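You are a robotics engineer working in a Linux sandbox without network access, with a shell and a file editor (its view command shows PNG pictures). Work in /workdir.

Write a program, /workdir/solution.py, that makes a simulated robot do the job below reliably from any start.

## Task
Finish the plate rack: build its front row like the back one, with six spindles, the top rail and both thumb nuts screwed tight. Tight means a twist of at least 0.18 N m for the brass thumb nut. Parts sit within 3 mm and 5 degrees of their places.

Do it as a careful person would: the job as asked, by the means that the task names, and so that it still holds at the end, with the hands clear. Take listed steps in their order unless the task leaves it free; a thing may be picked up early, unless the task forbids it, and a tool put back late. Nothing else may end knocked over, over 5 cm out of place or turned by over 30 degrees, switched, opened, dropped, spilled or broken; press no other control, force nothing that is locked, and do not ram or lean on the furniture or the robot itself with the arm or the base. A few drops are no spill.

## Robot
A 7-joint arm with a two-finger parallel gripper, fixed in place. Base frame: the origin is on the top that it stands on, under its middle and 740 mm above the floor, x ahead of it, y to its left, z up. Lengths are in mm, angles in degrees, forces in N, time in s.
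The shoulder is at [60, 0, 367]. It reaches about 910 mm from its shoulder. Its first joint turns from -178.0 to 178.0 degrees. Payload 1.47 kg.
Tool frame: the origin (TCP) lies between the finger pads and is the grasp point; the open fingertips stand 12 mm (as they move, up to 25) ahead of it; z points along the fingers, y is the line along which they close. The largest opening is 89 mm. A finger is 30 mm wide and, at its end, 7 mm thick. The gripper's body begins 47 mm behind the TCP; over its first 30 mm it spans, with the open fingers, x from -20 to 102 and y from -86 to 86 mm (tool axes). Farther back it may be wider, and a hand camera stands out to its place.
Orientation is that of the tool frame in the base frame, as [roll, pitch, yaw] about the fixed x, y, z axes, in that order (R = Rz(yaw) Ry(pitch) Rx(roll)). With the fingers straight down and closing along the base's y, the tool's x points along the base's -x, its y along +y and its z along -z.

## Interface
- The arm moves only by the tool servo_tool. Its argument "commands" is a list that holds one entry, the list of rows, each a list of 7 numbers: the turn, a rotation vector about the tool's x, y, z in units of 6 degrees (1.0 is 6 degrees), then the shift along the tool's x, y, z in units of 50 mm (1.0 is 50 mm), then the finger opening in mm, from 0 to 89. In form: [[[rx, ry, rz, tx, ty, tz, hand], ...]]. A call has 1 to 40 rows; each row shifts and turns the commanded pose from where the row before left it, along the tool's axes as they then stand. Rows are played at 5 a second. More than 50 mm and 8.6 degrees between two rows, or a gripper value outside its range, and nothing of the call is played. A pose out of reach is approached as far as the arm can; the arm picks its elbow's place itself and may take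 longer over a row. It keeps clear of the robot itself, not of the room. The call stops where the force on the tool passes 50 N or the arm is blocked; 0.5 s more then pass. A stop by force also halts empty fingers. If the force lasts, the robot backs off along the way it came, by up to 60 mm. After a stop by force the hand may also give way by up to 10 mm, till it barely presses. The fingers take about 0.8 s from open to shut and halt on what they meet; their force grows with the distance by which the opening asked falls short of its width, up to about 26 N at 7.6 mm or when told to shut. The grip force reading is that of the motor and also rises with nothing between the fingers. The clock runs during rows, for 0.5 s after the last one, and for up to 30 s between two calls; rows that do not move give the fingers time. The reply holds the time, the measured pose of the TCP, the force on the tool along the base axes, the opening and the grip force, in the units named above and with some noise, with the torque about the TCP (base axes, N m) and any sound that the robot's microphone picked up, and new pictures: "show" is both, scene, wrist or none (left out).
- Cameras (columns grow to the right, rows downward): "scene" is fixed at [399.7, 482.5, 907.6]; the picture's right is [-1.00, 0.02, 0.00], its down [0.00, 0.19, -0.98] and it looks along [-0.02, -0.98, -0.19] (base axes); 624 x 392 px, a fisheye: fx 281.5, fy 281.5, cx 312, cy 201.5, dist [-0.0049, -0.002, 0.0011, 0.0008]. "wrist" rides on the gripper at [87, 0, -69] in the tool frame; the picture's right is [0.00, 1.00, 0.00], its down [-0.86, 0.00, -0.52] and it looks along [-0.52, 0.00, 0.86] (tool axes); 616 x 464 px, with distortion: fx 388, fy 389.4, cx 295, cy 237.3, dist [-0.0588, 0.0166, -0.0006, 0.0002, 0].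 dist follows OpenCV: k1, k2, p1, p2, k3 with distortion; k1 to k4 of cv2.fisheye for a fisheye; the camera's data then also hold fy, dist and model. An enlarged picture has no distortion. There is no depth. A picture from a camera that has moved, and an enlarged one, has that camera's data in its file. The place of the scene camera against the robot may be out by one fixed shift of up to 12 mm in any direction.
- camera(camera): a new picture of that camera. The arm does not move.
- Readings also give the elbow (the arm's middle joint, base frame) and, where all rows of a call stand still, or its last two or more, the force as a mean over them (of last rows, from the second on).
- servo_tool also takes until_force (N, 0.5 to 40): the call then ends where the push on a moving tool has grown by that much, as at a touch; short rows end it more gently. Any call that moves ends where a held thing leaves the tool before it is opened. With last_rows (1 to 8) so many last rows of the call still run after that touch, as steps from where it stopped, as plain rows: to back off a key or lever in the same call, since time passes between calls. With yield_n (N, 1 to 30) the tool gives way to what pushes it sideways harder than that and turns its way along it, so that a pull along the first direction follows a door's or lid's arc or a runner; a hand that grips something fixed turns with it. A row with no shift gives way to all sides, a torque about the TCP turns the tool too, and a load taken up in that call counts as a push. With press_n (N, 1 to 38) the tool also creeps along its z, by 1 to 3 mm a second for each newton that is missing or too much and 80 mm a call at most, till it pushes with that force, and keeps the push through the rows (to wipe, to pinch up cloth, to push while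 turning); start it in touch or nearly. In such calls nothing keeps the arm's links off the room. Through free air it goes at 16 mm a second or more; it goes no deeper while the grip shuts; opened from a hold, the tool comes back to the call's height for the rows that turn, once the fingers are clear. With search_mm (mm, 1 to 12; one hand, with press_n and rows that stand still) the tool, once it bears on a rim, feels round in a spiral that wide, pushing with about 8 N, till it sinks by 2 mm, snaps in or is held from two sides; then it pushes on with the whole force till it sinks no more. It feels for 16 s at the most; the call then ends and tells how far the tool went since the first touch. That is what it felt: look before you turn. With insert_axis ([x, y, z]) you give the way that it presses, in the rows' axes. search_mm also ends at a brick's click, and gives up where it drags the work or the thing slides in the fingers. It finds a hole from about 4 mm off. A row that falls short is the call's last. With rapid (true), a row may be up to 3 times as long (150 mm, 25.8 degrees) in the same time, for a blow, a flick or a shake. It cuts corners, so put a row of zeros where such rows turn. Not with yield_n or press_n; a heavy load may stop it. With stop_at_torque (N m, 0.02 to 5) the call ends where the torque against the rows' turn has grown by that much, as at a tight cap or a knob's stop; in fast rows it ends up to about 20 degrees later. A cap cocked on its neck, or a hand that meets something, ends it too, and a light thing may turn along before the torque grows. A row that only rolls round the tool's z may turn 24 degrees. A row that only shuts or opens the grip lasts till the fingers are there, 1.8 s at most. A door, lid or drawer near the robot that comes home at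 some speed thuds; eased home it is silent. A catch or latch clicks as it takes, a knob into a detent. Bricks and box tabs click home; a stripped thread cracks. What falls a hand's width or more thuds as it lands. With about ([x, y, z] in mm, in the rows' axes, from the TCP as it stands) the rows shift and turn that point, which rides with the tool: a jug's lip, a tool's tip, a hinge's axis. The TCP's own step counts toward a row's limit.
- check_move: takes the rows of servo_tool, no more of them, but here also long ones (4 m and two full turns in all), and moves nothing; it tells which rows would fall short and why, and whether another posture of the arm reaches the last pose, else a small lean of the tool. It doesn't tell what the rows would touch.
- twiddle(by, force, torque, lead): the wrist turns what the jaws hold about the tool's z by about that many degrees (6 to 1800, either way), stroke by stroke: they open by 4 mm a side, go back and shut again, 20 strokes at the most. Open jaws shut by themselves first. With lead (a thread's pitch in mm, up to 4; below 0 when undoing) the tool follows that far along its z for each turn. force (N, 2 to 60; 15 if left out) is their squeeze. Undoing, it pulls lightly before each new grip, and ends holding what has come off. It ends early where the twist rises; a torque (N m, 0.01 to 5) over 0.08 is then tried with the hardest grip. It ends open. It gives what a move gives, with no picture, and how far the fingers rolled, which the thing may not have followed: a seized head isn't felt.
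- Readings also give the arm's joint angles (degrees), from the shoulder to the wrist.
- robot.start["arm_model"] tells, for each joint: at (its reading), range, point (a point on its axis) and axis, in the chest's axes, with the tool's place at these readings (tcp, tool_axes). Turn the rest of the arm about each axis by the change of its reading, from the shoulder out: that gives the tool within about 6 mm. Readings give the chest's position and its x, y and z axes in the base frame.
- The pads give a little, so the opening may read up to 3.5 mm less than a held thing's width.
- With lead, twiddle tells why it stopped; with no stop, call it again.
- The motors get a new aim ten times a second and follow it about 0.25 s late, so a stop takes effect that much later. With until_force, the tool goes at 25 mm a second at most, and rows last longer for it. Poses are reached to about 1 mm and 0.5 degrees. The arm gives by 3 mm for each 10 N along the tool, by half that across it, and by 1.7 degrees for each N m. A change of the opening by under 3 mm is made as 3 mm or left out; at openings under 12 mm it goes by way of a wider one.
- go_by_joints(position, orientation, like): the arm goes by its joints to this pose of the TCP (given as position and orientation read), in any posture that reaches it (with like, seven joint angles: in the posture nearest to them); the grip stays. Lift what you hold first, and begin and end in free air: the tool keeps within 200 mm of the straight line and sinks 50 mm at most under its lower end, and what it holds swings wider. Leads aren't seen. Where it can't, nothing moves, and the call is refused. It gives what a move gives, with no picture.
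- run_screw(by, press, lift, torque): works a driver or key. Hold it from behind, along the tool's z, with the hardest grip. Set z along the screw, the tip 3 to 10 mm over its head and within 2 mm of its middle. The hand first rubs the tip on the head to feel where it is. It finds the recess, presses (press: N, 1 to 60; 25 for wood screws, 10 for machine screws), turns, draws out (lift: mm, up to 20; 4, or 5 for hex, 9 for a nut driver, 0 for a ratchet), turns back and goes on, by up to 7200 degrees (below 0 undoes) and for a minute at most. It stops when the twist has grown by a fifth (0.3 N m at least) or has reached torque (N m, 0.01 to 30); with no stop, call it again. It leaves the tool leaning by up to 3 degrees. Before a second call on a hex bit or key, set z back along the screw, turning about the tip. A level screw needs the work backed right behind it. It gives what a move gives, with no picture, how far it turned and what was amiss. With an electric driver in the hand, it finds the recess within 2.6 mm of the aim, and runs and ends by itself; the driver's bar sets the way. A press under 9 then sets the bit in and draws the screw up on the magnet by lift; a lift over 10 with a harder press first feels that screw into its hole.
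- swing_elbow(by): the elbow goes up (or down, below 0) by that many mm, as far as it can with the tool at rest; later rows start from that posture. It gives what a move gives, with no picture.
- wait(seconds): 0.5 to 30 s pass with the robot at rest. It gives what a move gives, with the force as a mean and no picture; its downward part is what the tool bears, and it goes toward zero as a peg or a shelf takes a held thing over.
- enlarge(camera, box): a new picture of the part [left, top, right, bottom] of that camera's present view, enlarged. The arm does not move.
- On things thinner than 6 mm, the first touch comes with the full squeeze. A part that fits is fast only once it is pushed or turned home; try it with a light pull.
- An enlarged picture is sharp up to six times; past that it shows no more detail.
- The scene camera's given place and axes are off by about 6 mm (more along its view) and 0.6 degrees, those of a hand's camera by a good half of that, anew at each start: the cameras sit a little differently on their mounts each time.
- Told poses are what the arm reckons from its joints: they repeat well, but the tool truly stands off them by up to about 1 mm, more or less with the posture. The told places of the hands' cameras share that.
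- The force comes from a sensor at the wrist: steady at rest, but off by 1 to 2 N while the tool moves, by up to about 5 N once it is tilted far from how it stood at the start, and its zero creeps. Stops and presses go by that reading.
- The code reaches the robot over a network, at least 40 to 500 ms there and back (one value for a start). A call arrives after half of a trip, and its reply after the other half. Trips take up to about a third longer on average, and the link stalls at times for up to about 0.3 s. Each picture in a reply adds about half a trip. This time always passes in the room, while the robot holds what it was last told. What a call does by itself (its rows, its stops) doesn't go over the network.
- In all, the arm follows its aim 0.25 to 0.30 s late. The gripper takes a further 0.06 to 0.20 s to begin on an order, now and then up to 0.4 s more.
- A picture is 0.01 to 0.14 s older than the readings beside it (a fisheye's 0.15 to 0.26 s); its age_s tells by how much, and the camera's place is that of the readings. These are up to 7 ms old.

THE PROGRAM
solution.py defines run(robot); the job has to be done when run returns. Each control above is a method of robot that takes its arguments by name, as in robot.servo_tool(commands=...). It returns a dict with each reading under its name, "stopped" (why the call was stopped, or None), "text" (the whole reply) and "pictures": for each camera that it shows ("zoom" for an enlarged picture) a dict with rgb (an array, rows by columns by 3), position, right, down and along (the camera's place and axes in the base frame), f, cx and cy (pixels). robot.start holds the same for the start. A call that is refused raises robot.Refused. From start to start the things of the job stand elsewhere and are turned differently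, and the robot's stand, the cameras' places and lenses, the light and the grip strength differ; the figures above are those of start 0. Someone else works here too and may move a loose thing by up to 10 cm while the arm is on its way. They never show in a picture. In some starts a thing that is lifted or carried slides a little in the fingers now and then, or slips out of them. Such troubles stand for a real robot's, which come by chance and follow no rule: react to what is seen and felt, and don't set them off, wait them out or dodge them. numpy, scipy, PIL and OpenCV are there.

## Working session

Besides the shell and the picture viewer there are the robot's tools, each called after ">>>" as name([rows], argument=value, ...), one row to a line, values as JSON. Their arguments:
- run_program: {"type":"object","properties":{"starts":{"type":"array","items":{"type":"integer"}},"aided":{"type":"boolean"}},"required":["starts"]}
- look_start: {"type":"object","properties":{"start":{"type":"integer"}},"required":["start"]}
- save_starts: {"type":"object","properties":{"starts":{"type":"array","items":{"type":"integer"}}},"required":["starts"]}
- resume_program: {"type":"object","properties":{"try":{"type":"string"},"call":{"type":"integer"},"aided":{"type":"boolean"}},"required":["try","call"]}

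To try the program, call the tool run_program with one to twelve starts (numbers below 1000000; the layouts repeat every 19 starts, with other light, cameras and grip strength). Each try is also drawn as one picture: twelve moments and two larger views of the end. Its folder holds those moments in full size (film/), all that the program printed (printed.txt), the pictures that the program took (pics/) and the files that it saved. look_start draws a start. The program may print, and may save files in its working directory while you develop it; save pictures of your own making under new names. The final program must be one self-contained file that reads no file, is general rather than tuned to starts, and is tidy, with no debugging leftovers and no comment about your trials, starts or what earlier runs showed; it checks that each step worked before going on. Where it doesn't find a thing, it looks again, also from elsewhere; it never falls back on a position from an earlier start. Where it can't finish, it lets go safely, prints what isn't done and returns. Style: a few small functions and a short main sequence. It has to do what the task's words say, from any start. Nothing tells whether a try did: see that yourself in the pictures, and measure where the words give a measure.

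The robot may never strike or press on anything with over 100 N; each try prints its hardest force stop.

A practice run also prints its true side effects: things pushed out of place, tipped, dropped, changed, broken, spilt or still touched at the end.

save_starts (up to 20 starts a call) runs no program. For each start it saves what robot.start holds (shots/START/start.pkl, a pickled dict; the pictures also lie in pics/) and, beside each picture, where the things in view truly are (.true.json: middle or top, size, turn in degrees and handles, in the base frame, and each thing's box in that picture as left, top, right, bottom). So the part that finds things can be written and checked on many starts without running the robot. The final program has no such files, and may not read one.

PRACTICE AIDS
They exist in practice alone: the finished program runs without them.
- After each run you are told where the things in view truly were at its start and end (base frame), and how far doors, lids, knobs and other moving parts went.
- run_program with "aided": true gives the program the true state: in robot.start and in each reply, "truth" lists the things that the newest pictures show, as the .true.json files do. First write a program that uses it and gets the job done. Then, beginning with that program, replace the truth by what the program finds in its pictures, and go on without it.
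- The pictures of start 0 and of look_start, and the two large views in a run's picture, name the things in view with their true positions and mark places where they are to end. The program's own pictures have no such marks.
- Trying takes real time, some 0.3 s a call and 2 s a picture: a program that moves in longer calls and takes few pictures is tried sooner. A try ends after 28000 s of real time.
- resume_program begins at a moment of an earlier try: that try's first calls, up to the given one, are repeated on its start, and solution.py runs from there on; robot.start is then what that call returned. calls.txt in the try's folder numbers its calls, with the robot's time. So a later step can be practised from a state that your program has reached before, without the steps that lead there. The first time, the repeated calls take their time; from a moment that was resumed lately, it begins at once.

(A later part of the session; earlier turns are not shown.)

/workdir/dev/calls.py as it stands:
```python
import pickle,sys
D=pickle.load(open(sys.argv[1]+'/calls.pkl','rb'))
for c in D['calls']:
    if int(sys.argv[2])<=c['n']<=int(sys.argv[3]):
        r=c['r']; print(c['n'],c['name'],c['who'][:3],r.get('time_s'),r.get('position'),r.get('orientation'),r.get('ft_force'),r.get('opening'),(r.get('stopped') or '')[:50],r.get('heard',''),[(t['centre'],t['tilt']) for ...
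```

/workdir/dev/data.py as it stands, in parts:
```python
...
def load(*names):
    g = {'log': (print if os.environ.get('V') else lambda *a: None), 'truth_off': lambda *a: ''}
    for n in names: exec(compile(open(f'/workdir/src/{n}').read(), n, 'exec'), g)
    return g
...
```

```bash
cd /workdir; d=$(ls -d runs/078_*271*); grep -n -A60 "DROP thumb" $d/log.txt | cut -c1-230 | head -110
```

```text
95:[462 617s] DROP thumb nut [113. -23. 244.]
96-[463 621s] TROUBLE the fingers are empty [-144.  -61.  243.] [('rail', [-1.0, -60.0, 169.0], 0, 0), ('nut', [-171.0, -111.0, 8.0], -7, 0), ('nut', [225.0, -36.0, 8.0], 54, 0)]
97-[471 629s] recheck marks 5
98-[471 629s] recheck 5 0.1 [ 0.1  0.2 -0. ] [ 0.  0. -0.]
99-[473 631s] recheck marks 5
100-[473 631s] recheck 5 0.09 [-0.2 -0.1 -0. ] [ 0.  0. -0.]
101-[487 650s] search thumb nut [-144.  -61.    0.] 4 [[-169.0, -111.0, 9.0], [-171.0, -111.0, 17.0], [-169.0, -112.0, 2.0], [-171.0, -111.0, 25.0]]
102-[500 670s] fallen thumb nut 0.74 1.31 tilt 0.0 true-seen [1.4 0.3 0.5] tilt 0
103-[503 676s] option thumb nut 0 0.45 margin 4 r 560.0 lean -24.0 roll 0.0 at [0. 0. 8.] span 541.0 [-26.  54. -42.]
104-[506 678s] option thumb nut 0 0.45 margin 4 r 560.0 lean -24.0 roll 0.0 at [0. 0. 8.] span 541.0 [-26.  54. -42.]
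105-[509 686s] hover thumb nut 0.92 [ 0.4 -0.6 -0. ]
106-[519 705s]   ! servo_tool ['play', 'play', 'move']  {'heard': 'thud'} [544.4, -271.2, 256.1] 28.9 
107:[519 705s] DROP thumb nut [-144.  -60.  242.]
108-[520 707s] TROUBLE the fingers are empty [-144.  -60.  242.] [('rail', [-1.0, -61.0, 169.0], 0, 0), ('nut', [-209.0, -78.0, 8.0], 87, 0), ('nut', [225.0, -36.0, 8.0], 54, 0)]
109-[528 715s] recheck marks 5
110-[528 715s] recheck 5 0.07 [ 0.5 -0.1 -0. ] [0. 0. 0.]
111-[530 717s] recheck marks 5
112-[530 717s] recheck 5 0.07 [-0.1  0.  -0. ] [0. 0. 0.]
113-[544 736s] search thumb nut [-144.  -60.    0.] 4 [[-208.0, -77.0, 9.0], [-210.0, -76.0, 17.0], [-210.0, -77.0, 2.0], [-210.0, -76.0, 25.0]]
114-[557 756s] fallen thumb nut 0.79 1.38 tilt 0.0 true-seen [0.5 0.7 0.5] tilt 0
115-[560 762s] option thumb nut 0 4.05 margin 4 r 611.0 lean -12.0 roll -0.0 at [0. 0. 5.] span 591.0 [-2. 60. -8.]
116-[563 764s] option thumb nut 0 4.05 margin 4 r 611.0 lean -12.0 roll -0.0 at [0. 0. 5.] span 591.0 [-2. 60. -8.]
117-[566 770s] hover thumb nut 0.73 [ 0.2 -0.6  0. ]
118-[571 779s] TROUBLE the fingers missed the thumb nut [-215.  -78.   30.] [('rail', [-2.0, -61.0, 169.0], 0, 0), ('nut', [-209.0, -78.0, 8.0], 87, 0), ('nut', [224.0, -36.0, 8.0], 54, 0)]
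119-[579 788s] recheck marks 5
120-[579 788s] recheck 5 0.07 [-0.3  0.3 -0. ] [ 0.  0. -0.]
121-[581 791s] recheck marks 5
122-[581 791s] recheck 5 0.1 [-0.2 -0.2 -0. ] [0. 0. 0.]
123-[595 810s] search thumb nut [-214.  -78.    0.] 4 [[-208.0, -77.0, 9.0], [-208.0, -77.0, 17.0], [-207.0, -77.0, 2.0], [-210.0, -77.0, 25.0]]
124-[609 832s] fallen thumb nut 0.79 1.36 tilt 0.0 true-seen [0.6 1.  0.3] tilt 0
125-[612 838s] option thumb nut 0 3.52 margin 4 r 610.0 lean -12.0 roll -0.0 at [0. 0. 5.] span 587.0 [ -5.  59. -20.]
126-[615 840s] option thumb nut 0 3.52 margin 4 r 610.0 lean -12.0 roll -0.0 at [0. 0. 5.] span 587.0 [ -5.  59. -20.]
127-[618 847s] hover thumb nut 0.81 [ 0.5 -0.3 -0. ]
128-[624 858s] TROUBLE the fingers missed the thumb nut [-213.  -75.   30.] [('rail', [-1.0, -61.0, 169.0], 0, 0), ('nut', [-209.0, -78.0, 8.0], 87, 0), ('nut', [225.0, -36.0, 8.0], 54, 0)]
129-[632 867s] recheck marks 5
130-[632 867s] recheck 5 0.09 [ 0.3  0.1 -0. ] [0. 0. 0.]
131-[634 869s] recheck marks 5
132-[634 869s] recheck 5 0.09 [ 0.1 -0.  -0. ] [0. 0. 0.]
133-[647 887s] search thumb nut [-214.  -75.    0.] 4 [[-208.0, -76.0, 9.0], [-209.0, -77.0, 17.0], [-208.0, -76.0, 2.0], [-209.0, -77.0, 25.0]]
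134-[660 907s] fallen thumb nut 0.84 1.44 tilt 0.0 true-seen [0.5 0.7 0.6] tilt 0
135-[663 914s] option thumb nut 0 3.79 margin 4 r 611.0 lean -12.0 roll 0.0 at [ 0. -0.  5.] span 591.0 [-2. 60. -8.]
136-[666 916s] option thumb nut 0 3.79 margin 4 r 611.0 lean -12.0 roll 0.0 at [ 0. -0.  5.] span 591.0 [-2. 60. -8.]
137-[669 923s] hover thumb nut 0.75 [ 0.1 -0.3  0. ]
138-[676 934s] TROUBLE the fingers missed the thumb nut [-214.  -78.   30.] [('rail', [-1.0, -61.0, 169.0], 0, 0), ('nut', [-209.0, -78.0, 8.0], 87, 0), ('nut', [224.0, -36.0, 8.0], 54, 0)]
139-[684 943s] recheck marks 5
140-[684 943s] recheck 5 0.09 [-0.1 -0.2 -0. ] [ 0.  0. -0.]
141-[686 945s] recheck marks 5
142-[686 945s] recheck 5 0.1 [-0.1 -0.  -0. ] [ 0.  0. -0.]
143-[698 962s] search thumb nut [-214.  -78.    0.] 4 [[-208.0, -76.0, 9.0], [-209.0, -76.0, 17.0], [-206.0, -76.0, 2.0], [-209.0, -76.0, 25.0]]
144-[711 982s] fallen thumb nut 0.77 1.36 tilt 0.0 true-seen [0.6 0.6 0.7] tilt 0
145-[714 989s] option thumb nut 0 3.52 margin 4 r 611.0 lean -12.0 roll -0.0 at [0. 0. 5.] span 591.0 [-2. 60. -8.]
146-[717 991s] option thumb nut 0 3.52 margin 4 r 611.0 lean -12.0 roll -0.0 at [0. 0. 5.] span 591.0 [-2. 60. -8.]
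147-[720 997s] hover thumb nut 0.75 [ 0.3 -0.3 -0. ]
148-[724 1005s] TROUBLE the fingers missed the thumb nut [-214.  -78.   29.] [('rail', [-0.0, -60.0, 169.0], 0, 0), ('nut', [-209.0, -78.0, 8.0], 87, 0), ('nut', [225.0, -36.0, 8.0], 54, 0)]
149-[732 1014s] recheck marks 5
150-[732 1014s] recheck 5 0.09 [ 0.3  0.3 -0. ] [0. 0. 0.]
151-[734 1016s] recheck marks 5
152-[734 1016s] recheck 5 0.08 [-0.1  0.2 -0. ] [0. 0. 0.]
153-[747 1034s] search thumb nut [-214.  -78.    0.] 4 [[-208.0, -77.0, 9.0], [-208.0, -77.0, 17.0], [-207.0, -77.0, 2.0], [-210.0, -77.0, 25.0]]
154-[760 1054s] fallen thumb nut 0.77 1.37 tilt 0.0 true-seen [0.9 0.9 1. ] tilt 0
155-[763 1061s] option thumb nut 0 3.78 margin 4 r 610.0 lean -12.0 roll -0.0 at [-0. -0.  5.] span 587.0 [ -5.  59. -20.]
156-[766 1063s] option thumb nut 0 3.78 margin 4 r 610.0 lean -12.0 roll -0.0 at [-0. -0.  5.] span 587.0 [ -5.  59. -20.]
157-[769 1070s] hover thumb nut 0.79 [-0.  -0.4 -0. ]
158-[773 1077s] TROUBLE the fingers missed the thumb nut [-213.  -75.   28.] [('rail', [-0.0, -61.0, 169.0], 0, 0), ('nut', [-209.0, -78.0, 8.0], 87, 0), ('nut', [224.0, -37.0, 8.0], 54, 0)]
159-[781 1086s] recheck marks 5
160-[781 1086s] recheck 5 0.09 [-0.1 -0.1 -0. ] [0. 0. 0.]
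161-[783 1088s] recheck marks 5
162-[783 1088s] recheck 5 0.08 [-0.1 -0.  -0. ] [0. 0. 0.]
163-[795 1106s] search thumb nut [-213.  -75.    0.] 4 [[-207.0, -77.0, 9.0], [-209.0, -77.0, 17.0], [-207.0, -77.0, 2.0], [-210.0, -77.0, 25.0]]
164-[808 1125s] fallen thumb nut 0.78 1.37 tilt 0.0 true-seen [0.6 0.7 0.5] tilt 0
165-[811 1132s] option thumb nut 0 4.18 margin 4 r 611.0 lean -12.0 roll -0.0 at [0. 0. 5.] span 591.0 [-2. 60. -8.]
166-[814 1133s] option thumb nut 0 4.18 margin 4 r 611.0 lean -12.0 roll -0.0 at [0. 0. 5.] span 591.0 [-2. 60. -8.]
167-[817 1140s] hover thumb nut 0.74 [ 0.3 -0.4  0. ]
```

```bash
cd /workdir; python dev/calls.py runs/078_start271 566 572 | cut -c1-260; d=$(ls -d runs/078_*272*); grep -n -E "DROP|TROUBLE|regrasp|fallen|!|touched" $d/log.txt | grep -v twiddle | cut -c1-330 | head -70
```

```text
566 camera ['look', 'take', 'put_on_top'] None None None None None   []
567 servo_tool ['play', 'play', 'move'] 772.5 [615.1, -254.9, 88.7] [-179.7, 11.8, -15.0] [0.0, -0.4, -0.6] 41.7   []
568 servo_tool ['play', 'play', 'move'] 773.9 [615.2, -257.2, 87.9] [-179.7, 11.8, -15.0] [0.3, 0.3, -1.0] 41.7   []
569 servo_tool ['play', 'play', 'move'] 775.2 [614.4, -256.8, 87.9] [-179.7, 11.8, -15.0] [0.5, 0.0, -0.7] 41.7   []
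570 servo_tool ['play', 'play', 'feel_down'] 777.8 [614.3, -255.9, 43.7] [-179.7, 11.8, -14.8] [-0.1, 1.6, 0.6] 42.1   []
571 servo_tool ['play', 'play', 'grip'] 779.4 [615.2, -254.0, 44.2] [-179.4, 11.7, -14.5] [0.0, 4.0, 2.4] 37.1   []
572 servo_tool ['play', 'play', 'grip'] 781.4 [615.2, -253.9, 44.2] [-179.4, 11.7, -14.5] [0.5, -0.1, -0.8] 50.7   []
39:[242 327s] DROP spindle [ 78. -54. 193.]
89:[423 762s]   ! servo_tool ['play', 'play', 'move']  {'heard': 'thud'} [285.9, 258.0, 259.0] 28.4 
90:[423 762s] DROP thumb nut [148. -63. 246.]
91:[424 764s] TROUBLE the fingers are empty [148. -63. 246.] [('rail', [-1.0, -59.0, 170.0], 0, 0), ('nut', [-147.0, -59.0, 187.0], -21, 0), ('nut', [184.0, -72.0, 9.0], 145, 180)]
97:[459 812s] fallen thumb nut 0.71 1.23 tilt 180.0 true-seen [ 0.6 -0.2  0. ] tilt 180
98:[460 819s] regrasp options 3 9
99:[463 819s] regrasp 19.6 17.8 7.5 leans [-15, 65] tip at [-8.9 -0.  13. ] rest [-239.8   55.3   37.8] 100 [-79.  64. 127.]
100:[464 833s]   ! servo_tool ['play', 'play', 'move'] stopped in row 15: the force on the tool passed its limit at 50 N (the readings are from a {} [280.5, 208.5, 98.7] 32.8 
101:[464 833s] TROUBLE the arm was stopped: stopped in row 15: the force on the tool passed its limit at 50 N (the readings are from after the stop); the commanded pose is now the measured one [198. -69.  85.] [('rail', [-0.0, -60.0, 170.0], 0, 0), ('nut', [-146.0, -59.0, 187.0], -21, 0), ('nut', [185.0, -72.0, 9.0], 145, 180)]
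107:[499 884s] fallen thumb nut 0.67 1.18 tilt 180.0 true-seen [ 0.7 -0.3  0.3] tilt 180
108:[500 891s] regrasp options 1 3
109:[500 891s] TROUBLE the fallen thumb nut is out of reach [231. -27. 245.] [('rail', [-0.0, -60.0, 170.0], 0, 0), ('nut', [-146.0, -59.0, 187.0], -21, 0), ('nut', [185.0, -72.0, 9.0], 145, 180)]
115:[536 951s] fallen thumb nut 0.68 1.19 tilt 180.0 true-seen [ 0.6 -0.4  0.2] tilt 180
116:[537 957s] regrasp options 5 15
117:[543 957s] TROUBLE the fallen thumb nut is out of reach [230. -27. 245.] [('rail', [-1.0, -60.0, 170.0], 0, 0), ('nut', [-147.0, -59.0, 187.0], -21, 0), ('nut', [184.0, -72.0, 9.0], 145, 180)]
123:[578 1020s] fallen thumb nut 0.69 1.2 tilt 180.0 true-seen [ 0.6 -0.4 -0.2] tilt 180
124:[579 1027s] regrasp options 4 12
125:[582 1027s] regrasp 17.3 15.5 7.5 leans [-15, 65] tip at [-8.9 -0.  13. ] rest [-240.    55.1   37.8] 100 [-79.  64. 127.]
126:[583 1042s]   ! servo_tool ['play', 'play', 'move'] stopped in row 14: the force on the tool passed its limit at 50 N (the readings are from a {} [281.5, 208.9, 98.1] 33.7 
127:[583 1042s] TROUBLE the arm was stopped: stopped in row 14: the force on the tool passed its limit at 50 N (the readings are from after the stop); the commanded pose is now the measured one [198. -68.  85.] [('rail', [-1.0, -60.0, 170.0], 0, 0), ('nut', [-147.0, -59.0, 187.0], -21, 0), ('nut', [184.0, -72.0, 9.0], 145, 180)]
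133:[618 1093s] fallen thumb nut 0.68 1.19 tilt 180.0 true-seen [ 0.7 -0.4  0.5] tilt 180
134:[619 1100s] regrasp options 0 0
135:[619 1100s] TROUBLE the fallen thumb nut is out of reach [230. -26. 244.] [('rail', [-1.0, -60.0, 170.0], 0, 0), ('nut', [-148.0, -59.0, 187.0], -21, 0), ('nut', [184.0, -72.0, 9.0], 145, 180)]
141:[654 1158s] fallen thumb nut 0.7 1.21 tilt 180.0 true-seen [ 0.6 -0.1  0.2] tilt 180
142:[655 1165s] regrasp options 2 6
143:[655 1165s] TROUBLE the fallen thumb nut is out of reach [231. -27. 244.] [('rail', [-0.0, -60.0, 170.0], 0, 0), ('nut', [-147.0, -59.0, 187.0], -21, 0), ('nut', [185.0, -72.0, 9.0], 145, 180)]
149:[690 1224s] fallen thumb nut 0.7 1.22 tilt 180.0 true-seen [ 0.6 -0.1  0.2] tilt 180
150:[691 1231s] regrasp options 2 6
151:[691 1231s] TROUBLE the fallen thumb nut is out of reach [230. -27. 244.] [('rail', [-0.0, -60.0, 170.0], 0, 0), ('nut', [-147.0, -59.0, 187.0], -21, 0), ('nut', [185.0, -72.0, 9.0], 145, 180)]
157:[726 1290s] fallen thumb nut 0.66 1.18 tilt 180.0 true-seen [ 0.6 -0.3  0.1] tilt 180
158:[727 1296s] regrasp options 4 12
159:[730 1296s] regrasp 19.6 17.8 7.5 leans [-15, 65] tip at [-8.9  0.  13. ] rest [-239.8   55.1   37.8] 100 [-79.  64. 127.]
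160:[731 1311s]   ! servo_tool ['play', 'play', 'move'] stopped in row 14: the force on the tool passed its limit at 50 N (the readings are from a {} [282.5, 208.5, 98.8] 32.8 
161:[731 1311s] TROUBLE the arm was stopped: stopped in row 14: the force on the tool passed its limit at 50 N (the readings are from after the stop); the commanded pose is now the measured one [198. -67.  85.] [('rail', [-0.0, -60.0, 170.0], 0, 0), ('nut', [-147.0, -59.0, 187.0], -21, 0), ('nut', [185.0, -72.0, 9.0], 145, 180)]
167:[765 1360s] fallen thumb nut 0.68 1.19 tilt 180.0 true-seen [ 0.6 -0.2 -0.1] tilt 180
168:[766 1366s] regrasp options 7 21
169:[769 1366s] regrasp 18.4 16.6 7.5 leans [-15, 65] tip at [-8.9  0.  13. ] rest [-239.7   55.    37.8] 100 [-79.  64. 127.]
170:[776 1392s] touched 0.4499072525900445
174:[819 1477s] fallen thumb nut 0.04 0.3 tilt 67.8 true-seen [146.  -12.9 191.4] tilt 0
175:[832 1502s] fallen thumb nut 0.69 1.2 tilt 110.0 true-seen [ 1.7  0.1 -0. ] tilt 107
176:[833 1508s] regrasp options 732 88
177:[836 1508s] regrasp 19.5 3.7 2.1 leans [15, 66] tip at [ 0.6 -0.9 23.3] rest [-247.6 -158.5    7.7] 60 [-82.  65. 140.]
180:[880 1610s] fallen thumb nut 0.83 1.48 tilt 0.0 true-seen [ 1.2  0.1 -0.2] tilt 0
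184:[896 1639s]   ! servo_tool ['play', 'play', 'move']  {'heard': 'thud'} [254.6, 533.4, 258.2] 29.2 
185:[896 1639s] DROP thumb nut [-127.  -95.  245.]
186:[897 1644s] TROUBLE the fingers are empty [153. -71. 242.] [('rail', [-0.0, -60.0, 170.0], 0, 0), ('nut', [-147.0, -59.0, 187.0], -21, 0), ('nut', [-199.0, -164.0, 9.0], 124, 180)]
```

```bash
cd /workdir; for s in 268 226 232 262 229; do echo == $s; d=$(ls -d runs/078_*$s*); grep -n -E "DROP|TROUBLE|regrasp|fallen|touched" $d/log.txt | grep -v twiddle | cut -c1-250 | head -34; done
```

```text
== 268
33:[188 226s] TROUBLE the fingers are empty [166.   4. 194.] [('spindle', [204.0, -109.0, 23.0], 179, 95), ('rail', [1.0, -156.0, 19.0], 0, 0), ('nut', [-239.0, -150.0, 8.0], 0, 0), ('nut', [241.0, -150.0, 8.0], 0, 0)]
44:[234 284s] fallen spindle 0.68 0.68 tilt 90.0 true-seen [-0.6 -0.1 -0.5] tilt 90
45:[235 291s] regrasp options 21 13
46:[235 291s] TROUBLE the fallen spindle is out of reach [ 304. -106.  244.] [('spindle', [194.0, -112.0, 6.0], 11, 90), ('rail', [1.0, -155.0, 19.0], 0, 0), ('nut', [-240.0, -150.0, 8.0], 0, 0), ('nut', [241.0, -149.0, 8.0], 0, 0)]
52:[280 347s] DROP spindle [ 36. -17. 192.]
53:[281 349s] TROUBLE the fingers are empty [ 36. -17. 192.] [('spindle', [74.0, -92.0, 32.0], 26, 88), ('spindle', [194.0, -112.0, 6.0], 11, 90), ('rail', [1.0, -156.0, 19.0], 0, 0), ('nut', [-239.0, -151.0, 8.0], 0, 0), ('nut', [241.0, -150.0, 8.0]
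71:[376 460s] fallen spindle 0.67 0.58 tilt 90.1 true-seen [-0.6 -0.  -0.1] tilt 90
72:[377 467s] regrasp options 19 12
73:[377 467s] TROUBLE the fallen spindle is out of reach [ 305. -107.  245.] [('spindle', [74.0, -92.0, 32.0], 26, 88), ('spindle', [194.0, -112.0, 6.0], 11, 90), ('rail', [1.0, -155.0, 19.0], 0, 0), ('nut', [-239.0, -150.0, 8.0], 0, 0), ('nut', [241
85:[423 532s] fallen spindle 0.27 0.3 tilt 0.0 true-seen [-35.9  47.3 -98.3] tilt 90
86:[437 555s] fallen spindle 0.69 0.67 tilt 90.1 true-seen [-0.7 -0.  -0.7] tilt 90
87:[438 562s] regrasp options 22 14
88:[438 562s] TROUBLE the fallen spindle is out of reach [ 304. -107.  245.] [('spindle', [73.0, -92.0, 32.0], 26, 88), ('spindle', [194.0, -113.0, 6.0], 11, 90), ('rail', [1.0, -156.0, 19.0], 0, 0), ('nut', [-240.0, -151.0, 8.0], 0, 0), ('nut', [241
100:[483 626s] fallen spindle 0.7 0.68 tilt 90.1 true-seen [-0.6 -0.1 -0.2] tilt 90
101:[484 633s] regrasp options 21 14
102:[484 633s] TROUBLE the fallen spindle is out of reach [ 305. -106.  244.] [('spindle', [74.0, -92.0, 32.0], 26, 88), ('spindle', [194.0, -112.0, 6.0], 11, 90), ('rail', [1.0, -155.0, 19.0], 0, 0), ('nut', [-239.0, -150.0, 8.0], 0, 0), ('nut', [24
114:[530 698s] fallen spindle 0.25 0.3 tilt 0.0 true-seen [-36.2  47.4 -98.7] tilt 90
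115:[544 721s] fallen spindle 0.69 0.64 tilt 90.0 true-seen [-0.6 -0.  -0.4] tilt 90
116:[545 728s] regrasp options 23 16
117:[545 728s] TROUBLE the fallen spindle is out of reach [ 305. -106.  244.] [('spindle', [74.0, -92.0, 32.0], 26, 88), ('spindle', [195.0, -113.0, 6.0], 11, 90), ('rail', [1.0, -156.0, 19.0], 0, 0), ('nut', [-239.0, -151.0, 8.0], 0, 0), ('nut', [24
129:[591 794s] fallen spindle 0.27 0.31 tilt 0.0 true-seen [-35.9  46.9 -97.2] tilt 90
130:[605 817s] fallen spindle 0.68 0.67 tilt 89.9 true-seen [-0.8 -0.1 -0.7] tilt 90
131:[606 825s] regrasp options 23 11
132:[606 825s] TROUBLE the fallen spindle is out of reach [ 306. -106.  245.] [('spindle', [74.0, -92.0, 32.0], 26, 88), ('spindle', [194.0, -112.0, 6.0], 11, 90), ('rail', [1.0, -156.0, 19.0], 0, 0), ('nut', [-239.0, -150.0, 8.0], 0, 0), ('nut', [24
144:[652 890s] fallen spindle 0.28 0.31 tilt 0.0 true-seen [-36.   47.3 -98.4] tilt 90
145:[666 914s] fallen spindle 0.69 0.68 tilt 90.0 true-seen [-0.7 -0.1 -0.3] tilt 90
146:[667 922s] regrasp options 21 15
147:[667 922s] TROUBLE the fallen spindle is out of reach [ 306. -106.  244.] [('spindle', [74.0, -92.0, 32.0], 26, 88), ('spindle', [195.0, -112.0, 6.0], 11, 90), ('rail', [1.0, -156.0, 19.0], 0, 0), ('nut', [-239.0, -150.0, 8.0], 0, 0), ('nut', [24
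159:[713 987s] fallen spindle 0.29 0.32 tilt 1.3 true-seen [-37.5  46.  -98.3] tilt 90
160:[727 1011s] fallen spindle 0.69 0.62 tilt 89.9 true-seen [-0.7 -0.1 -0.6] tilt 90
161:[728 1018s] regrasp options 23 19
162:[728 1018s] TROUBLE the fallen spindle is out of reach [ 306. -107.  245.] [('spindle', [74.0, -92.0, 32.0], 26, 88), ('spindle', [194.0, -112.0, 6.0], 11, 90), ('rail', [1.0, -156.0, 19.0], 0, 0), ('nut', [-239.0, -150.0, 8.0], 0, 0), ('nut', [2
174:[774 1083s] fallen spindle 0.25 0.3 tilt 0.0 true-seen [-36.2  47.4 -98.5] tilt 90
175:[788 1107s] fallen spindle 0.69 0.7 tilt 90.1 true-seen [-0.7 -0.  -0.3] tilt 90
== 226
39:[231 325s] DROP spindle [ 76. -53. 190.]
88:[418 757s] TROUBLE the fingers are empty [ 240. -139.   31.] [('rail', [1.0, -59.0, 168.0], 0, 0), ('nut', [-146.0, -60.0, 185.0], 109, 0), ('nut', [176.0, -129.0, 7.0], 5, 0)]
94:[453 809s] fallen thumb nut 0.83 1.46 tilt 0.0 true-seen [ 0.3 -0.2 -0.8] tilt 0
99:[472 847s] DROP thumb nut [150. -61. 244.]
100:[473 849s] TROUBLE the fingers are empty [150. -61. 244.] [('rail', [1.0, -59.0, 168.0], 0, 0), ('nut', [-146.0, -60.0, 185.0], 109, 0), ('nut', [210.0, -74.0, 10.0], -54, 30)]
106:[512 904s] fallen thumb nut 0.86 1.42 tilt 32.2 true-seen [-0.3  0.  -0.5] tilt 30
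107:[513 911s] regrasp options 97 289
108:[516 911s] regrasp 3.7 3.0 1.2 leans [-15, -46] tip at [-12.7   0.   12.2] rest [ 140.  -150.1   -0. ] 0 [-51.  54. -15.]
113:[551 1001s] DROP thumb nut [150. -61. 244.]
114:[552 1004s] TROUBLE the fingers are empty [150. -61. 244.] [('rail', [1.0, -59.0, 168.0], 0, 0), ('nut', [-146.0, -60.0, 185.0], 109, 0), ('nut', [107.0, -103.0, 12.0], 87, 90)]
120:[589 1055s] fallen thumb nut 0.5 0.88 tilt 93.9 true-seen [-0.5 -0.1 -1. ] tilt 90
121:[590 1062s] regrasp options 0 0
122:[590 1062s] TROUBLE the fallen thumb nut is out of reach [148. -53. 244.] [('rail', [1.0, -59.0, 168.0], 0, 0), ('nut', [-146.0, -59.0, 185.0], 109, 0), ('nut', [107.0, -103.0, 12.0], 87, 90)]
129:[644 1147s] fallen thumb nut 0.0 0.1 tilt 180.0 true-seen [-224.2 -143.3   40.8] tilt 90
130:[657 1172s] fallen thumb nut 0.05 0.4 tilt 89.4 true-seen [-143.9   54.9  145.7] tilt 0
132:[683 1219s] fallen thumb nut 0.49 0.87 tilt 94.6 true-seen [-0.4  0.6  1. ] tilt 90
133:[684 1226s] regrasp options 0 0
134:[684 1226s] TROUBLE the fallen thumb nut is out of reach [146. -53. 247.] [('rail', [1.0, -59.0, 168.0], 0, 0), ('nut', [-146.0, -59.0, 185.0], 109, 0), ('nut', [107.0, -103.0, 12.0], 87, 90)]
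141:[734 1306s] fallen thumb nut 0.04 0.33 tilt 94.0 true-seen [-138.2   50.3  173.4] tilt 0
143:[760 1352s] fallen thumb nut 0.5 0.87 tilt 95.2 true-seen [-0.5  0.3 -0.6] tilt 90
144:[761 1359s] regrasp options 0 0
145:[761 1359s] TROUBLE the fallen thumb nut is out of reach [146. -52. 248.] [('rail', [1.0, -59.0, 168.0], 0, 0), ('nut', [-146.0, -60.0, 185.0], 109, 0), ('nut', [107.0, -103.0, 12.0], 87, 90)]
153:[826 1466s] fallen thumb nut 0.5 0.89 tilt 94.3 true-seen [-0.7  0.5 -0.5] tilt 90
154:[827 1473s] regrasp options 0 0
155:[827 1473s] TROUBLE the fallen thumb nut is out of reach [156. -50. 255.] [('rail', [1.0, -59.0, 168.0], 0, 0), ('nut', [-146.0, -60.0, 185.0], 109, 0), ('nut', [107.0, -103.0, 12.0], 87, 90)]
164:[902 1598s] fallen thumb nut 0.5 0.88 tilt 97.5 true-seen [-0.9  0.6 -0.5] tilt 90
165:[903 1604s] regrasp options 0 0
166:[903 1604s] TROUBLE the fallen thumb nut is out of reach [147. -53. 245.] [('rail', [1.0, -59.0, 168.0], 0, 0), ('nut', [-146.0, -60.0, 185.0], 109, 0), ('nut', [107.0, -103.0, 12.0], 87, 90)]
175:[984 1740s] fallen thumb nut 0.5 0.87 tilt 95.3 true-seen [-0.8  0.2 -0.7] tilt 90
176:[985 1747s] regrasp options 0 0
177:[985 1747s] TROUBLE the fallen thumb nut is out of reach [149. -52. 246.] [('rail', [1.0, -59.0, 168.0], 0, 0), ('nut', [-146.0, -60.0, 185.0], 109, 0), ('nut', [108.0, -103.0, 12.0], 87, 90)]
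186:[1066 1883s] fallen thumb nut 0.5 0.87 tilt 97.6 true-seen [-0.8  0.6 -0.5] tilt 90
187:[1067 1889s] regrasp options 0 0
188:[1067 1889s] TROUBLE the fallen thumb nut is out of reach [147. -53. 245.] [('rail', [1.0, -60.0, 168.0], 0, 0), ('nut', [-146.0, -60.0, 185.0], 109, 0), ('nut', [107.0, -103.0, 12.0], 87, 90)]
== 232
39:[248 294s] DROP spindle [ 78. -59. 194.]
87:[379 447s] TROUBLE the spindle does not go into its place [ 82. -66. 207.] [('rail', [1.0, -155.0, 21.0], 0, 0), ('nut', [-239.0, -150.0, 10.0], 0, 0), ('nut', [241.0, -149.0, 10.0], 0, 0)]
137:[611 900s] DROP thumb nut [141. -38. 245.]
139:[612 901s] TROUBLE the fingers are empty [141. -38. 245.] [('rail', [2.0, -59.0, 171.0], 1, 0), ('nut', [-146.0, -60.0, 188.0], -4, 0), ('nut', [155.0, -1222.0, -859.0], 80, 90)]
145:[647 944s] fallen thumb nut 0.0 0.13 tilt 180.0 true-seen [ 238.3 -448.8  170.8] tilt 0
149:[706 1035s] fallen thumb nut 0.01 0.2 tilt 107.4 true-seen [234.1 137.2 155.7] tilt 0
156:[804 1189s] fallen thumb nut 0.09 0.35 tilt 129.1 true-seen [  50.2 -396.3  159.8] tilt 0
157:[804 1189s] TROUBLE the thumb nut was not found [182. -22. 247.] [('rail', [2.0, -59.0, 171.0], 1, 0), ('nut', [-146.0, -60.0, 188.0], -4, 0), ('nut', [13.0, -1879.0, -864.0], -120, 180)]
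163:[845 1245s] fallen thumb nut 0.0 0.1 tilt 52.4 true-seen [ 242.5 -447.9  169.3] tilt 0
164:[861 1271s] fallen thumb nut 0.04 0.45 tilt 91.2 true-seen [ 253.6 -469.3  174.4] tilt 0
166:[890 1317s] fallen thumb nut 0.0 0.08 tilt 180.0 true-seen [289.9 -89.9 186.6] tilt 0
168:[917 1363s] fallen thumb nut 0.01 0.18 tilt 76.5 true-seen [ 186.7 -693.6  133.2] tilt 0
169:[930 1386s] fallen thumb nut 0.01 0.16 tilt 180.0 true-seen [ 181.9 -695.4  146.1] tilt 0
172:[975 1455s] fallen thumb nut 0.06 0.36 tilt 92.5 true-seen [  -1.  -168.3  148.7] tilt 0
178:[1044 1565s] TROUBLE the thumb nut was not found [-83.  90. 324.] [('rail', [2.0, -59.0, 171.0], 1, 0), ('nut', [-146.0, -60.0, 188.0], -4, 0), ('nut', [13.0, -1879.0, -864.0], -120, 180)]
184:[1084 1616s] fallen thumb nut 0.0 0.13 tilt 180.0 true-seen [ 241.2 -448.9  170.6] tilt 0
187:[1126 1686s] fallen thumb nut 0.03 0.25 tilt 131.1 true-seen [ 210.7 -727.9  139.3] tilt 0
188:[1141 1709s] fallen thumb nut 0.0 0.08 tilt 180.0 true-seen [  33.6 -148.9  177.2] tilt 0
192:[1199 1805s] fallen thumb nut 0.03 0.29 tilt 134.2 true-seen [-482.1 -612.5  168.2] tilt 0
195:[1240 1872s] fallen thumb nut 0.82 1.38 tilt 0.0 true-seen [0.1 0.5 0.2] tilt 0
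198:[1271 1922s] TROUBLE the thumb nut was not found [-81. 105. 324.] [('rail', [2.0, -59.0, 171.0], 1, 0), ('nut', [-146.0, -60.0, 188.0], -4, 0), ('nut', [13.0, -1879.0, -864.0], -120, 180)]
204:[1307 1970s] fallen thumb nut 0.0 0.11 tilt 69.6 true-seen [ 225.  -451.3  184.2] tilt 0
207:[1349 2040s] fallen thumb nut 0.03 0.25 tilt 180.0 true-seen [ 205.2 -557.2  134.5] tilt 0
208:[1362 2064s] fallen thumb nut 0.04 0.24 tilt 111.3 true-seen [ 204.  -759.9  183.3] tilt 0
213:[1432 2180s] fallen thumb nut 0.03 0.28 tilt 132.4 true-seen [-518.8 -336.9  165.8] tilt 0
214:[1445 2205s] fallen thumb nut 0.03 0.28 tilt 132.7 true-seen [-536.5 -372.8  188.9] tilt 0
218:[1486 2271s] TROUBLE the thumb nut was not found [-81. 120. 323.] [('rail', [2.0, -59.0, 171.0], 1, 0), ('nut', [-146.0, -60.0, 188.0], -4, 0), ('nut', [13.0, -1879.0, -864.0], -120, 180)]
224:[1527 2323s] fallen thumb nut 0.0 0.11 tilt 180.0 true-seen [ 239.8 -449.1  170. ] tilt 0
225:[1543 2348s] fallen thumb nut 0.04 0.17 tilt 56.7 true-seen [ 200.5 -423.5  181. ] tilt 0
228:[1586 2418s] fallen thumb nut 0.0 0.16 tilt 180.0 true-seen [ 225.7 -588.5  169.9] tilt 0
229:[1599 2442s] fallen thumb nut 0.02 0.21 tilt 90.6 true-seen [ 205.  -574.2  129. ] tilt 0
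237:[1714 2625s] fallen thumb nut 0.04 0.31 tilt 90.0 true-seen [ -14.4 -306.9  173.6] tilt 0
238:[1714 2625s] TROUBLE the thumb nut was not found [ 76. -79. 246.] [('rail', [2.0, -59.0, 171.0], 1, 0), ('nut', [-146.0, -60.0, 188.0], -4, 0), ('nut', [12.0, -1879.0, -864.0], -120, 180)]
244:[1749 2674s] fallen thumb nut 0.0 0.11 tilt 180.0 true-seen [ 239.  -448.8  170.3] tilt 0
== 262
39:[242 335s] DROP spindle [ 76. -55. 191.]
40:[243 337s] TROUBLE the fingers are empty [ 76. -55. 191.] [('spindle', [109.0, -143.0, 34.0], 16, 90), ('rail', [1.0, -154.0, 19.0], 0, 0), ('nut', [-239.0, -150.0, 8.0], 0, 0), ('nut', [241.0, -149.0, 8.0], 0, 0)]
51:[293 415s] fallen spindle 0.42 0.42 tilt 90.0 true-seen [-1.2  1.1 -0.4] tilt 90
66:[335 496s] fallen spindle 0.33 0.32 tilt 5.8 true-seen [-70.5  12.6 -18.3] tilt 0
67:[348 522s] fallen spindle 0.24 0.26 tilt 89.6 true-seen [-67.1 -62.5 100.9] tilt 0
75:[379 580s] fallen spindle 0.28 0.28 tilt 0.0 true-seen [132.5 127.5 -14.6] tilt 0
76:[395 609s] fallen spindle 0.28 0.26 tilt 89.4 true-seen [  6.8 180.9  75. ] tilt 0
91:[437 691s] fallen spindle 0.24 0.24 tilt 91.1 true-seen [-163.7  -62.5  103.2] tilt 0
92:[452 720s] fallen spindle 0.26 0.23 tilt 0.0 true-seen [  3.5  14.3 -13.4] tilt 90
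100:[477 770s] fallen spindle 0.0 0.0 tilt 18.5 true-seen [31.5 21.8 94.5] tilt 90
101:[491 797s] fallen spindle 0.37 0.32 tilt 90.5 true-seen [-87.4  -9.5 -22.4] tilt 0
109:[523 856s] fallen spindle 0.44 0.43 tilt 92.1 true-seen [182.7 309.   73.9] tilt 0
110:[539 885s] fallen spindle 0.37 0.37 tilt 79.6 true-seen [182.7 304.3  93.3] tilt 0
118:[570 945s] fallen spindle 0.22 0.22 tilt 33.9 true-seen [-111.7  -63.6  -41.6] tilt 0
126:[602 1008s] fallen spindle 0.29 0.27 tilt 5.1 true-seen [ -5.3 142.7 -13.4] tilt 0
127:[612 1025s] fallen spindle 0.33 0.35 tilt 0.0 true-seen [-140.4    8.8  -13.1] tilt 0
128:[613 1030s] regrasp options 4088 6845
129:[616 1030s] regrasp 1.0 0.6 0.2 leans [-30, 62] tip at [ 13.3   0.  153. ] rest [-240.1  -75.3   -0. ] 0 [  66.   75. -124.]
130:[619 1070s] touched 7.748425545066624
131:[619 1070s] TROUBLE the hand did not get down to the spindle [-347.  109.   30.] [('spindle', [109.0, -143.0, 34.0], 16, 90), ('rail', [1.0, -154.0, 19.0], 0, 0), ('nut', [-239.0, -150.0, 8.0], 0, 0), ('nut', [241.0, -149.0, 8.0], 0, 0)]
149:[718 1216s] fallen spindle 0.26 0.26 tilt 89.3 true-seen [ 169.3 -206.6   48.9] tilt 90
150:[731 1243s] fallen spindle 0.2 0.21 tilt 56.4 true-seen [ 128.6 -319.8 -109.2] tilt 90
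158:[763 1305s] fallen spindle 0.29 0.28 tilt 34.3 true-seen [ -12.5   53.8 -124.6] tilt 0
166:[791 1363s] fallen spindle 0.33 0.32 tilt 6.3 true-seen [  44.1 -171.   -13.6] tilt 0
167:[805 1390s] fallen spindle 0.45 0.45 tilt 90.0 true-seen [-1.1  1.  -0.5] tilt 90
175:[837 1451s] fallen spindle 0.3 0.31 tilt 5.5 true-seen [134.6 135.  -14.2] tilt 0
176:[852 1480s] fallen spindle 0.3 0.29 tilt 5.5 true-seen [ 112.8 -191.1  -14.5] tilt 0
191:[892 1558s] fallen spindle 0.23 0.25 tilt 89.7 true-seen [  43.9 -206.3   50.2] tilt 90
192:[906 1586s] fallen spindle 0.25 0.24 tilt 0.0 true-seen [  3.4  14.4 -24.6] tilt 90
200:[932 1639s] fallen spindle 0.27 0.25 tilt 37.2 true-seen [-15.2  11.  -28.8] tilt 90
208:[964 1698s] fallen spindle 0.37 0.36 tilt 81.4 true-seen [181.4 309.1  87.1] tilt 0
209:[977 1724s] fallen spindle 0.28 0.29 tilt 89.9 true-seen [-28.  183.1  74.7] tilt 0
217:[1007 1782s] fallen spindle 0.24 0.24 tilt 37.5 true-seen [  89.6 -207.4  -72.1] tilt 90
225:[1039 1844s] fallen spindle 0.29 0.28 tilt 4.9 true-seen [ -5.3 142.4 -14.4] tilt 0
== 229
40:[246 300s] DROP spindle [ 76. -55. 191.]
41:[247 302s] TROUBLE the fingers are empty [ 77. -55. 191.] [('spindle', [78.0, -161.0, 34.0], -169, 90), ('rail', [0.0, -155.0, 19.0], 0, 0), ('nut', [-240.0, -150.0, 8.0], 0, 0), ('nut', [240.0, -150.0, 8.0], 0, 0)]
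52:[299 374s] fallen spindle 0.27 0.31 tilt 0.0 true-seen [-15.7 135.4 -13.8] tilt 0
53:[312 400s] fallen spindle 0.33 0.33 tilt 0.0 true-seen [-70.1  -0.3 -18.1] tilt 0
68:[358 480s] fallen spindle 0.35 0.33 tilt 0.4 true-seen [-139.5   -1.2  -19.6] tilt 0
69:[373 505s] fallen spindle 0.51 0.47 tilt 90.1 true-seen [-0.  -0.  -0.4] tilt 90
70:[374 512s] regrasp options 910 381
71:[377 512s] regrasp 1.6 0.2 0.2 leans [0, -90] tip at [-15.   0. 140.] rest [-240.   -75.1   -0. ] 0 [110.  79.  28.]
106:[547 772s] TROUBLE the fingers are empty [-229. -125.  192.] [('spindle', [63.0, -60.0, 90.0], -4, 180), ('rail', [1.0, -60.0, 169.0], 0, 0), ('nut', [-213.0, -109.0, 8.0], -81, 180), ('nut', [240.0, -150.0, 8.0], 0, 0)]
112:[586 823s] fallen thumb nut 0.81 1.55 tilt 180.0 true-seen [-0.3  0.1 -0. ] tilt 180
113:[587 829s] regrasp options 391 1173
114:[590 829s] regrasp 7.1 5.6 5.3 leans [45, -45] tip at [-10.3   0.    3.6] rest [-247.7   57.8   36. ] 90 [ 13. 103.  15.]
118:[643 942s] fallen thumb nut 0.69 1.13 tilt 102.7 true-seen [ 0.6  1.  -0.6] tilt 102
119:[644 949s] regrasp options 1616 969
120:[647 949s] regrasp 10.7 1.1 1.1 leans [0, -43] tip at [-5.6  0.  22. ] rest [-149.3 -149.7    7.7] 60 [40. 82. 58.]
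123:[698 1060s] fallen thumb nut 0.85 1.58 tilt 0.0 true-seen [ 0.3  0.7 -0.8] tilt 0
127:[717 1094s] DROP thumb nut [-140.  -49.  242.]
128:[718 1095s] TROUBLE the fingers are empty [-141.  -50.  242.] [('spindle', [63.0, -59.0, 90.0], -4, 180), ('rail', [1.0, -60.0, 169.0], 0, 0), ('nut', [-106.0, -60.0, 189.0], 90, 78), ('nut', [240.0, -150.0, 8.0], 0, 0)]
136:[742 1128s] DROP thumb nut [  83. -116.  246.]
137:[743 1132s] TROUBLE the fingers are empty [-143.  -43.  245.] [('spindle', [63.0, -60.0, 90.0], -4, 180), ('rail', [1.0, -60.0, 169.0], 0, 0), ('nut', [-106.0, -60.0, 189.0], 90, 78), ('nut', [196.0, -103.0, 8.0], -25, 0)]
143:[784 1185s] fallen thumb nut 0.76 1.22 tilt 79.2 true-seen [ 0.2  0.7 -0.6] tilt 78
144:[785 1192s] regrasp options 5641 12393
145:[788 1192s] regrasp 2.5 2.3 1.5 leans [45, -34] tip at [-11.6  -0.   11.1] rest [-140.2 -149.7   -0. ] 0 [-38.  66. -65.]
147:[798 1240s] TROUBLE the fingers are empty [-83. -60. 276.] [('spindle', [63.0, -59.0, 90.0], -4, 180), ('rail', [-0.0, -60.0, 169.0], 0, 0), ('nut', [-88.0, -60.0, 186.0], 82, 180), ('nut', [196.0, -103.0, 8.0], -25, 0)]
153:[841 1298s] fallen thumb nut 0.77 1.36 tilt 180.0 true-seen [ 0.1  0.2 -0.3] tilt 180
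154:[842 1304s] regrasp options 4817 11212
155:[845 1304s] regrasp 2.0 1.9 1.1 leans [45, -45] tip at [ 1.4  0.  23.2] rest [245.1 -66.1  36. ] 90 [-62.  49. -67.]
156:[849 1344s] TROUBLE the fingers missed the thumb nut [-69. -60. 189.] [('spindle', [63.0, -60.0, 90.0], -4, 180), ('rail', [-0.0, -60.0, 169.0], -1, 0), ('nut', [-88.0, -61.0, 186.0], 81, 180), ('nut', [195.0, -103.0, 8.0], -25, 0)]
162:[892 1401s] fallen thumb nut 0.84 1.53 tilt 0.0 true-seen [-0.6  0.1 -0.5] tilt 0
178:[995 1704s] fallen thumb nut 0.78 1.37 tilt 180.0 true-seen [-0.2  0.5 -0.5] tilt 180
179:[996 1710s] regrasp options 4817 11277
180:[999 1710s] regrasp 2.8 2.6 2.3 leans [60, -30] tip at [-8.9 -0.   4.1] rest [-247.2  -13.    36. ] 90 [11. 91. 19.]
181:[1004 1753s] TROUBLE the fingers missed the thumb nut [-76. -56. 202.] [('spindle', [63.0, -60.0, 90.0], -4, 180), ('rail', [-1.0, -60.0, 169.0], 0, 0), ('nut', [-88.0, -62.0, 186.0], 82, 180), ('nut', [-147.0, -60.0, 186.0], -127, 0)]
187:[1043 1808s] fallen thumb nut 0.78 1.38 tilt 180.0 true-seen [0.8 0.1 0.3] tilt 180
```

```bash
cd /workdir; python dev/calls.py runs/078_start272 460 466 | cut -c1-300; cat dev/t46.py; python - <<'E'
import pickle
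D=pickle.load(open('runs/078_start272/calls.pkl','rb'))
for c in D['calls']:
    if c['n'] in (463,464,583,731,770,771): print(c['n'],c['name'],{k:v for k,v in c['r'].items() if k not in('truth','text')})
E
```

```text
460 servo_tool ['play', 'play', 'grip'] 818.6 [322.7, 174.7, 258.5] [-179.9, -5.9, -44.5] [-0.4, -0.5, -1.1] 32.8   [([277.0, 222.0, 22.0], 180)]
461 check_move ['can_reach', '<genexpr>', 'passable'] None None None None None   [([277.0, 222.0, 22.0], 180)]
462 check_move ['can_reach', '<genexpr>', 'passable'] None None None None None   [([277.0, 222.0, 22.0], 180)]
463 check_move ['can_reach', '<genexpr>', 'passable'] None None None None None   [([277.0, 222.0, 22.0], 180)]
464 servo_tool ['play', 'play', 'move'] 832.9 [280.5, 208.5, 98.7] [179.7, 15.4, -73.2] [0.1, -0.8, 0.9] 32.8 stopped in row 15: the force on the tool passed it  [([277.0, 222.0, 22.0], 180)]
465 check_move ['can_reach', '<lambda>', 'way_up'] None None None None None   [([277.0, 222.0, 22.0], 180)]
466 check_move ['can_reach', '<lambda>', 'way_up'] None None None None None   [([277.0, 222.0, 22.0], 180)]
"""offline planning on a recorded state"""
import sys,pickle,glob,time,numpy as np
sys.path.insert(0,'/workdir'); import solution as S; from solution import *
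def live(v):
    if isinstance(v,str) and v[:1]=='@': return getattr(S,v[1:])
    if isinstance(v,(list,tuple)): return type(v)(live(x) for x in v)
    if isinstance(v,dict): return {live(a):live(b) for a,b in v.items()}
    return v
class Fake(S._Arm):
    def __init__(s,c,mount):
        s.reading=c['r']; s.aim=s.tool; s.mount=mount; s.opening=89; s.correction=np.eye(4); s.load=None
    def grip(s,o): s.opening=o
    def can_reach(s,goals):
        P=np.array(s.path(goals,45)); sp,ah=stretch(P); r,b,t=posture(P)[2]
        return sp.max()<640 and sp.min()>140 and b.min()>5 and b.max()<175
def state(run,n):
    D=pickle.load(open(glob.glob('/workdir/runs/'+run)[0]+'/calls.pkl','rb'))
    c=[c for c in D['calls'] if c['n']<=n and 'position' in c['r'] and 'joint angles' in c['r']][-1]
    k=[c for c in D['calls'] if c['n']<=n][-1]['kit']
    kit=S._Kit(k['rack']); vars(kit).update(live(k)); return Fake(c,D['mount']),kit,D
if __name__=='__main__':
    arm,kit,D=state('031_start103',335)
    print([ (k.name,apply(inverse(kit.rack),T[:3,3]).round()) for k,T in kit.fallen])
    part=kit.suspect; arm.opening=23
    fr,g,sl=pinches(Spindle,part); c=sl+awkwardness(g,kit,23)
    for k in np.argsort(c)[:12]:
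        balls=hand_balls(23); way=[*column(kit,g[k])[::-1],g[k]]
        cen=in_world(np.array(arm.path(way,10)),balls[:,:3])
        print(round(c[k],1),'strain',strain(g[k]).round(1),'tip',apply(inverse(kit.rack),apply(g[k],UP*25)).round(),'z',g[k][:3,2].round(2),stretch(g[k]),np.round(posture(g[k])[2]),'path',crowding(cen,*balls[:,3:].T,kit.boxes()).max().round(1))
    print([x['r'].get('text','')[:200] for x in D['calls'] if 333<=x['n']<=336])
463 check_move {'stopped': None, 'every row is in reach': ''}
464 servo_tool {'stopped': 'stopped in row 15: the force on the tool passed its limit at 50 N (the readings are from after the stop); the commanded pose is now the measured one', 'time_s': 832.9, 'position': [280.5, 208.5, 98.7], 'orientation': [179.7, 15.4, -73.2], 'ft_force': [0.1, -0.8, 0.9], 'ft_torque': [0.2, -0.02, -0.05], 'opening': 32.8, 'finger_force': 0.0, 'joint angles': [52.9, 3.0, -8.6, 161.6, 60.1, 16.5, 59.2], 'elbow': [107.1, 48.9, 657.0], "joints allow a turn about the tool's z of": [110.0, -230.0], 'chest position': [-0.1, 0.1, 366.9], 'chest axes': [[1.0, 0.0, 0.0], [0.0, 1.0, 0.0], [0.0, 0.0, 1.0]], 'stops so far': '1, the hardest at 50 N', 'stopped in row 15': 'the force on the tool passed its limit at 50 N (the readings are from after the stop); the commanded pose is now the measured one'}
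583 servo_tool {'stopped': 'stopped in row 14: the force on the tool passed its limit at 50 N (the readings are from after the stop); the commanded pose is now the measured one', 'time_s': 1041.7, 'position': [281.5, 208.9, 98.1], 'orientation': [-179.7, 15.9, -69.9], 'ft_force': [-1.1, -2.1, 2.0], 'ft_torque': [0.33, -0.11, 0.02], 'opening': 33.7, 'finger_force': 0.1, 'joint angles': [48.5, 3.4, -4.9, 161.2, 59.9, 17.0, 55.6], 'elbow': [109.0, 49.0, 656.1], "joints allow a turn about the tool's z of": [120.0, -230.0], 'chest position': [-0.1, 0.1, 366.9], 'chest axes': [[1.0, 0.0, 0.0], [0.0, 1.0, 0.0], [0.0, 0.0, 1.0]], 'stops so far': '2, the hardest at 50 N', 'stopped in row 14': 'the force on the tool passed its limit at 50 N (the readings are from after the stop); the commanded pose is now the measured one'}
731 servo_tool {'stopped': 'stopped in row 14: the force on the tool passed its limit at 50 N (the readings are from after the stop); the commanded pose is now the measured one', 'time_s': 1310.8, 'position': [282.5, 208.5, 98.8], 'orientation': [180.0, 15.3, -68.2], 'ft_force': [0.0, -1.0, 0.6], 'ft_torque': [0.15, -0.02, -0.04], 'opening': 32.8, 'finger_force': 0.1, 'joint angles': [32.3, 3.2, 10.5, 161.3, 54.4, 16.9, 58.3], 'elbow': [112.1, 44.0, 657.0], "joints allow a turn about the tool's z of": [110.0, -230.0], 'chest position': [-0.1, 0.1, 366.9], 'chest axes': [[1.0, 0.0, 0.0], [0.0, 1.0, 0.0], [0.0, 0.0, 1.0]], 'stops so far': '3, the hardest at 50 N', 'stopped in row 14': 'the force on the tool passed its limit at 50 N (the readings are from after the stop); the commanded pose is now the measured one'}
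770 servo_tool {'stopped': None, 'time_s': 1380.5, 'position': [278.5, 207.4, 66.8], 'orientation': [179.7, 15.2, -77.2], 'ft_force': [-0.5, -0.5, -0.9], 'mean force': [-0.24, -0.46, -1.16], 'ft_torque': [0.1, -0.06, -0.05], 'opening': 33.2, 'finger_force': 0.0, 'joint angles': [52.7, 12.3, -5.4, 157.3, 82.4, 13.9, 43.6], 'elbow': [133.0, 86.8, 642.1], "joints allow a turn about the tool's z of": [130.0, -220.0], 'chest position': [-0.1, 0.1, 366.9], 'chest axes': [[1.0, 0.0, 0.0], [0.0, 1.0, 0.0], [0.0, 0.0, 1.0]], 'stops so far': '3, the hardest at 50 N'}
771 servo_tool {'stopped': None, 'time_s': 1382.0, 'position': [278.5, 207.4, 66.9], 'orientation': [179.7, 15.2, -77.2], 'ft_force': [-0.4, -0.6, -0.9], 'mean force': [-0.41, -0.56, -0.91], 'ft_torque': [0.11, -0.05, -0.04], 'opening': 33.2, 'finger_force': 0.1, 'joint angles': [52.6, 12.2, -5.4, 157.3, 82.3, 13.9, 43.6], 'elbow': [133.0, 86.8, 642.1], "joints allow a turn about the tool's z of": [130.0, -220.0], 'chest position': [-0.1, 0.1, 366.9], 'chest axes': [[1.0, 0.0, 0.0], [0.0, 1.0, 0.0], [0.0, 0.0, 1.0]], 'stops so far': '3, the hardest at 50 N'}
```

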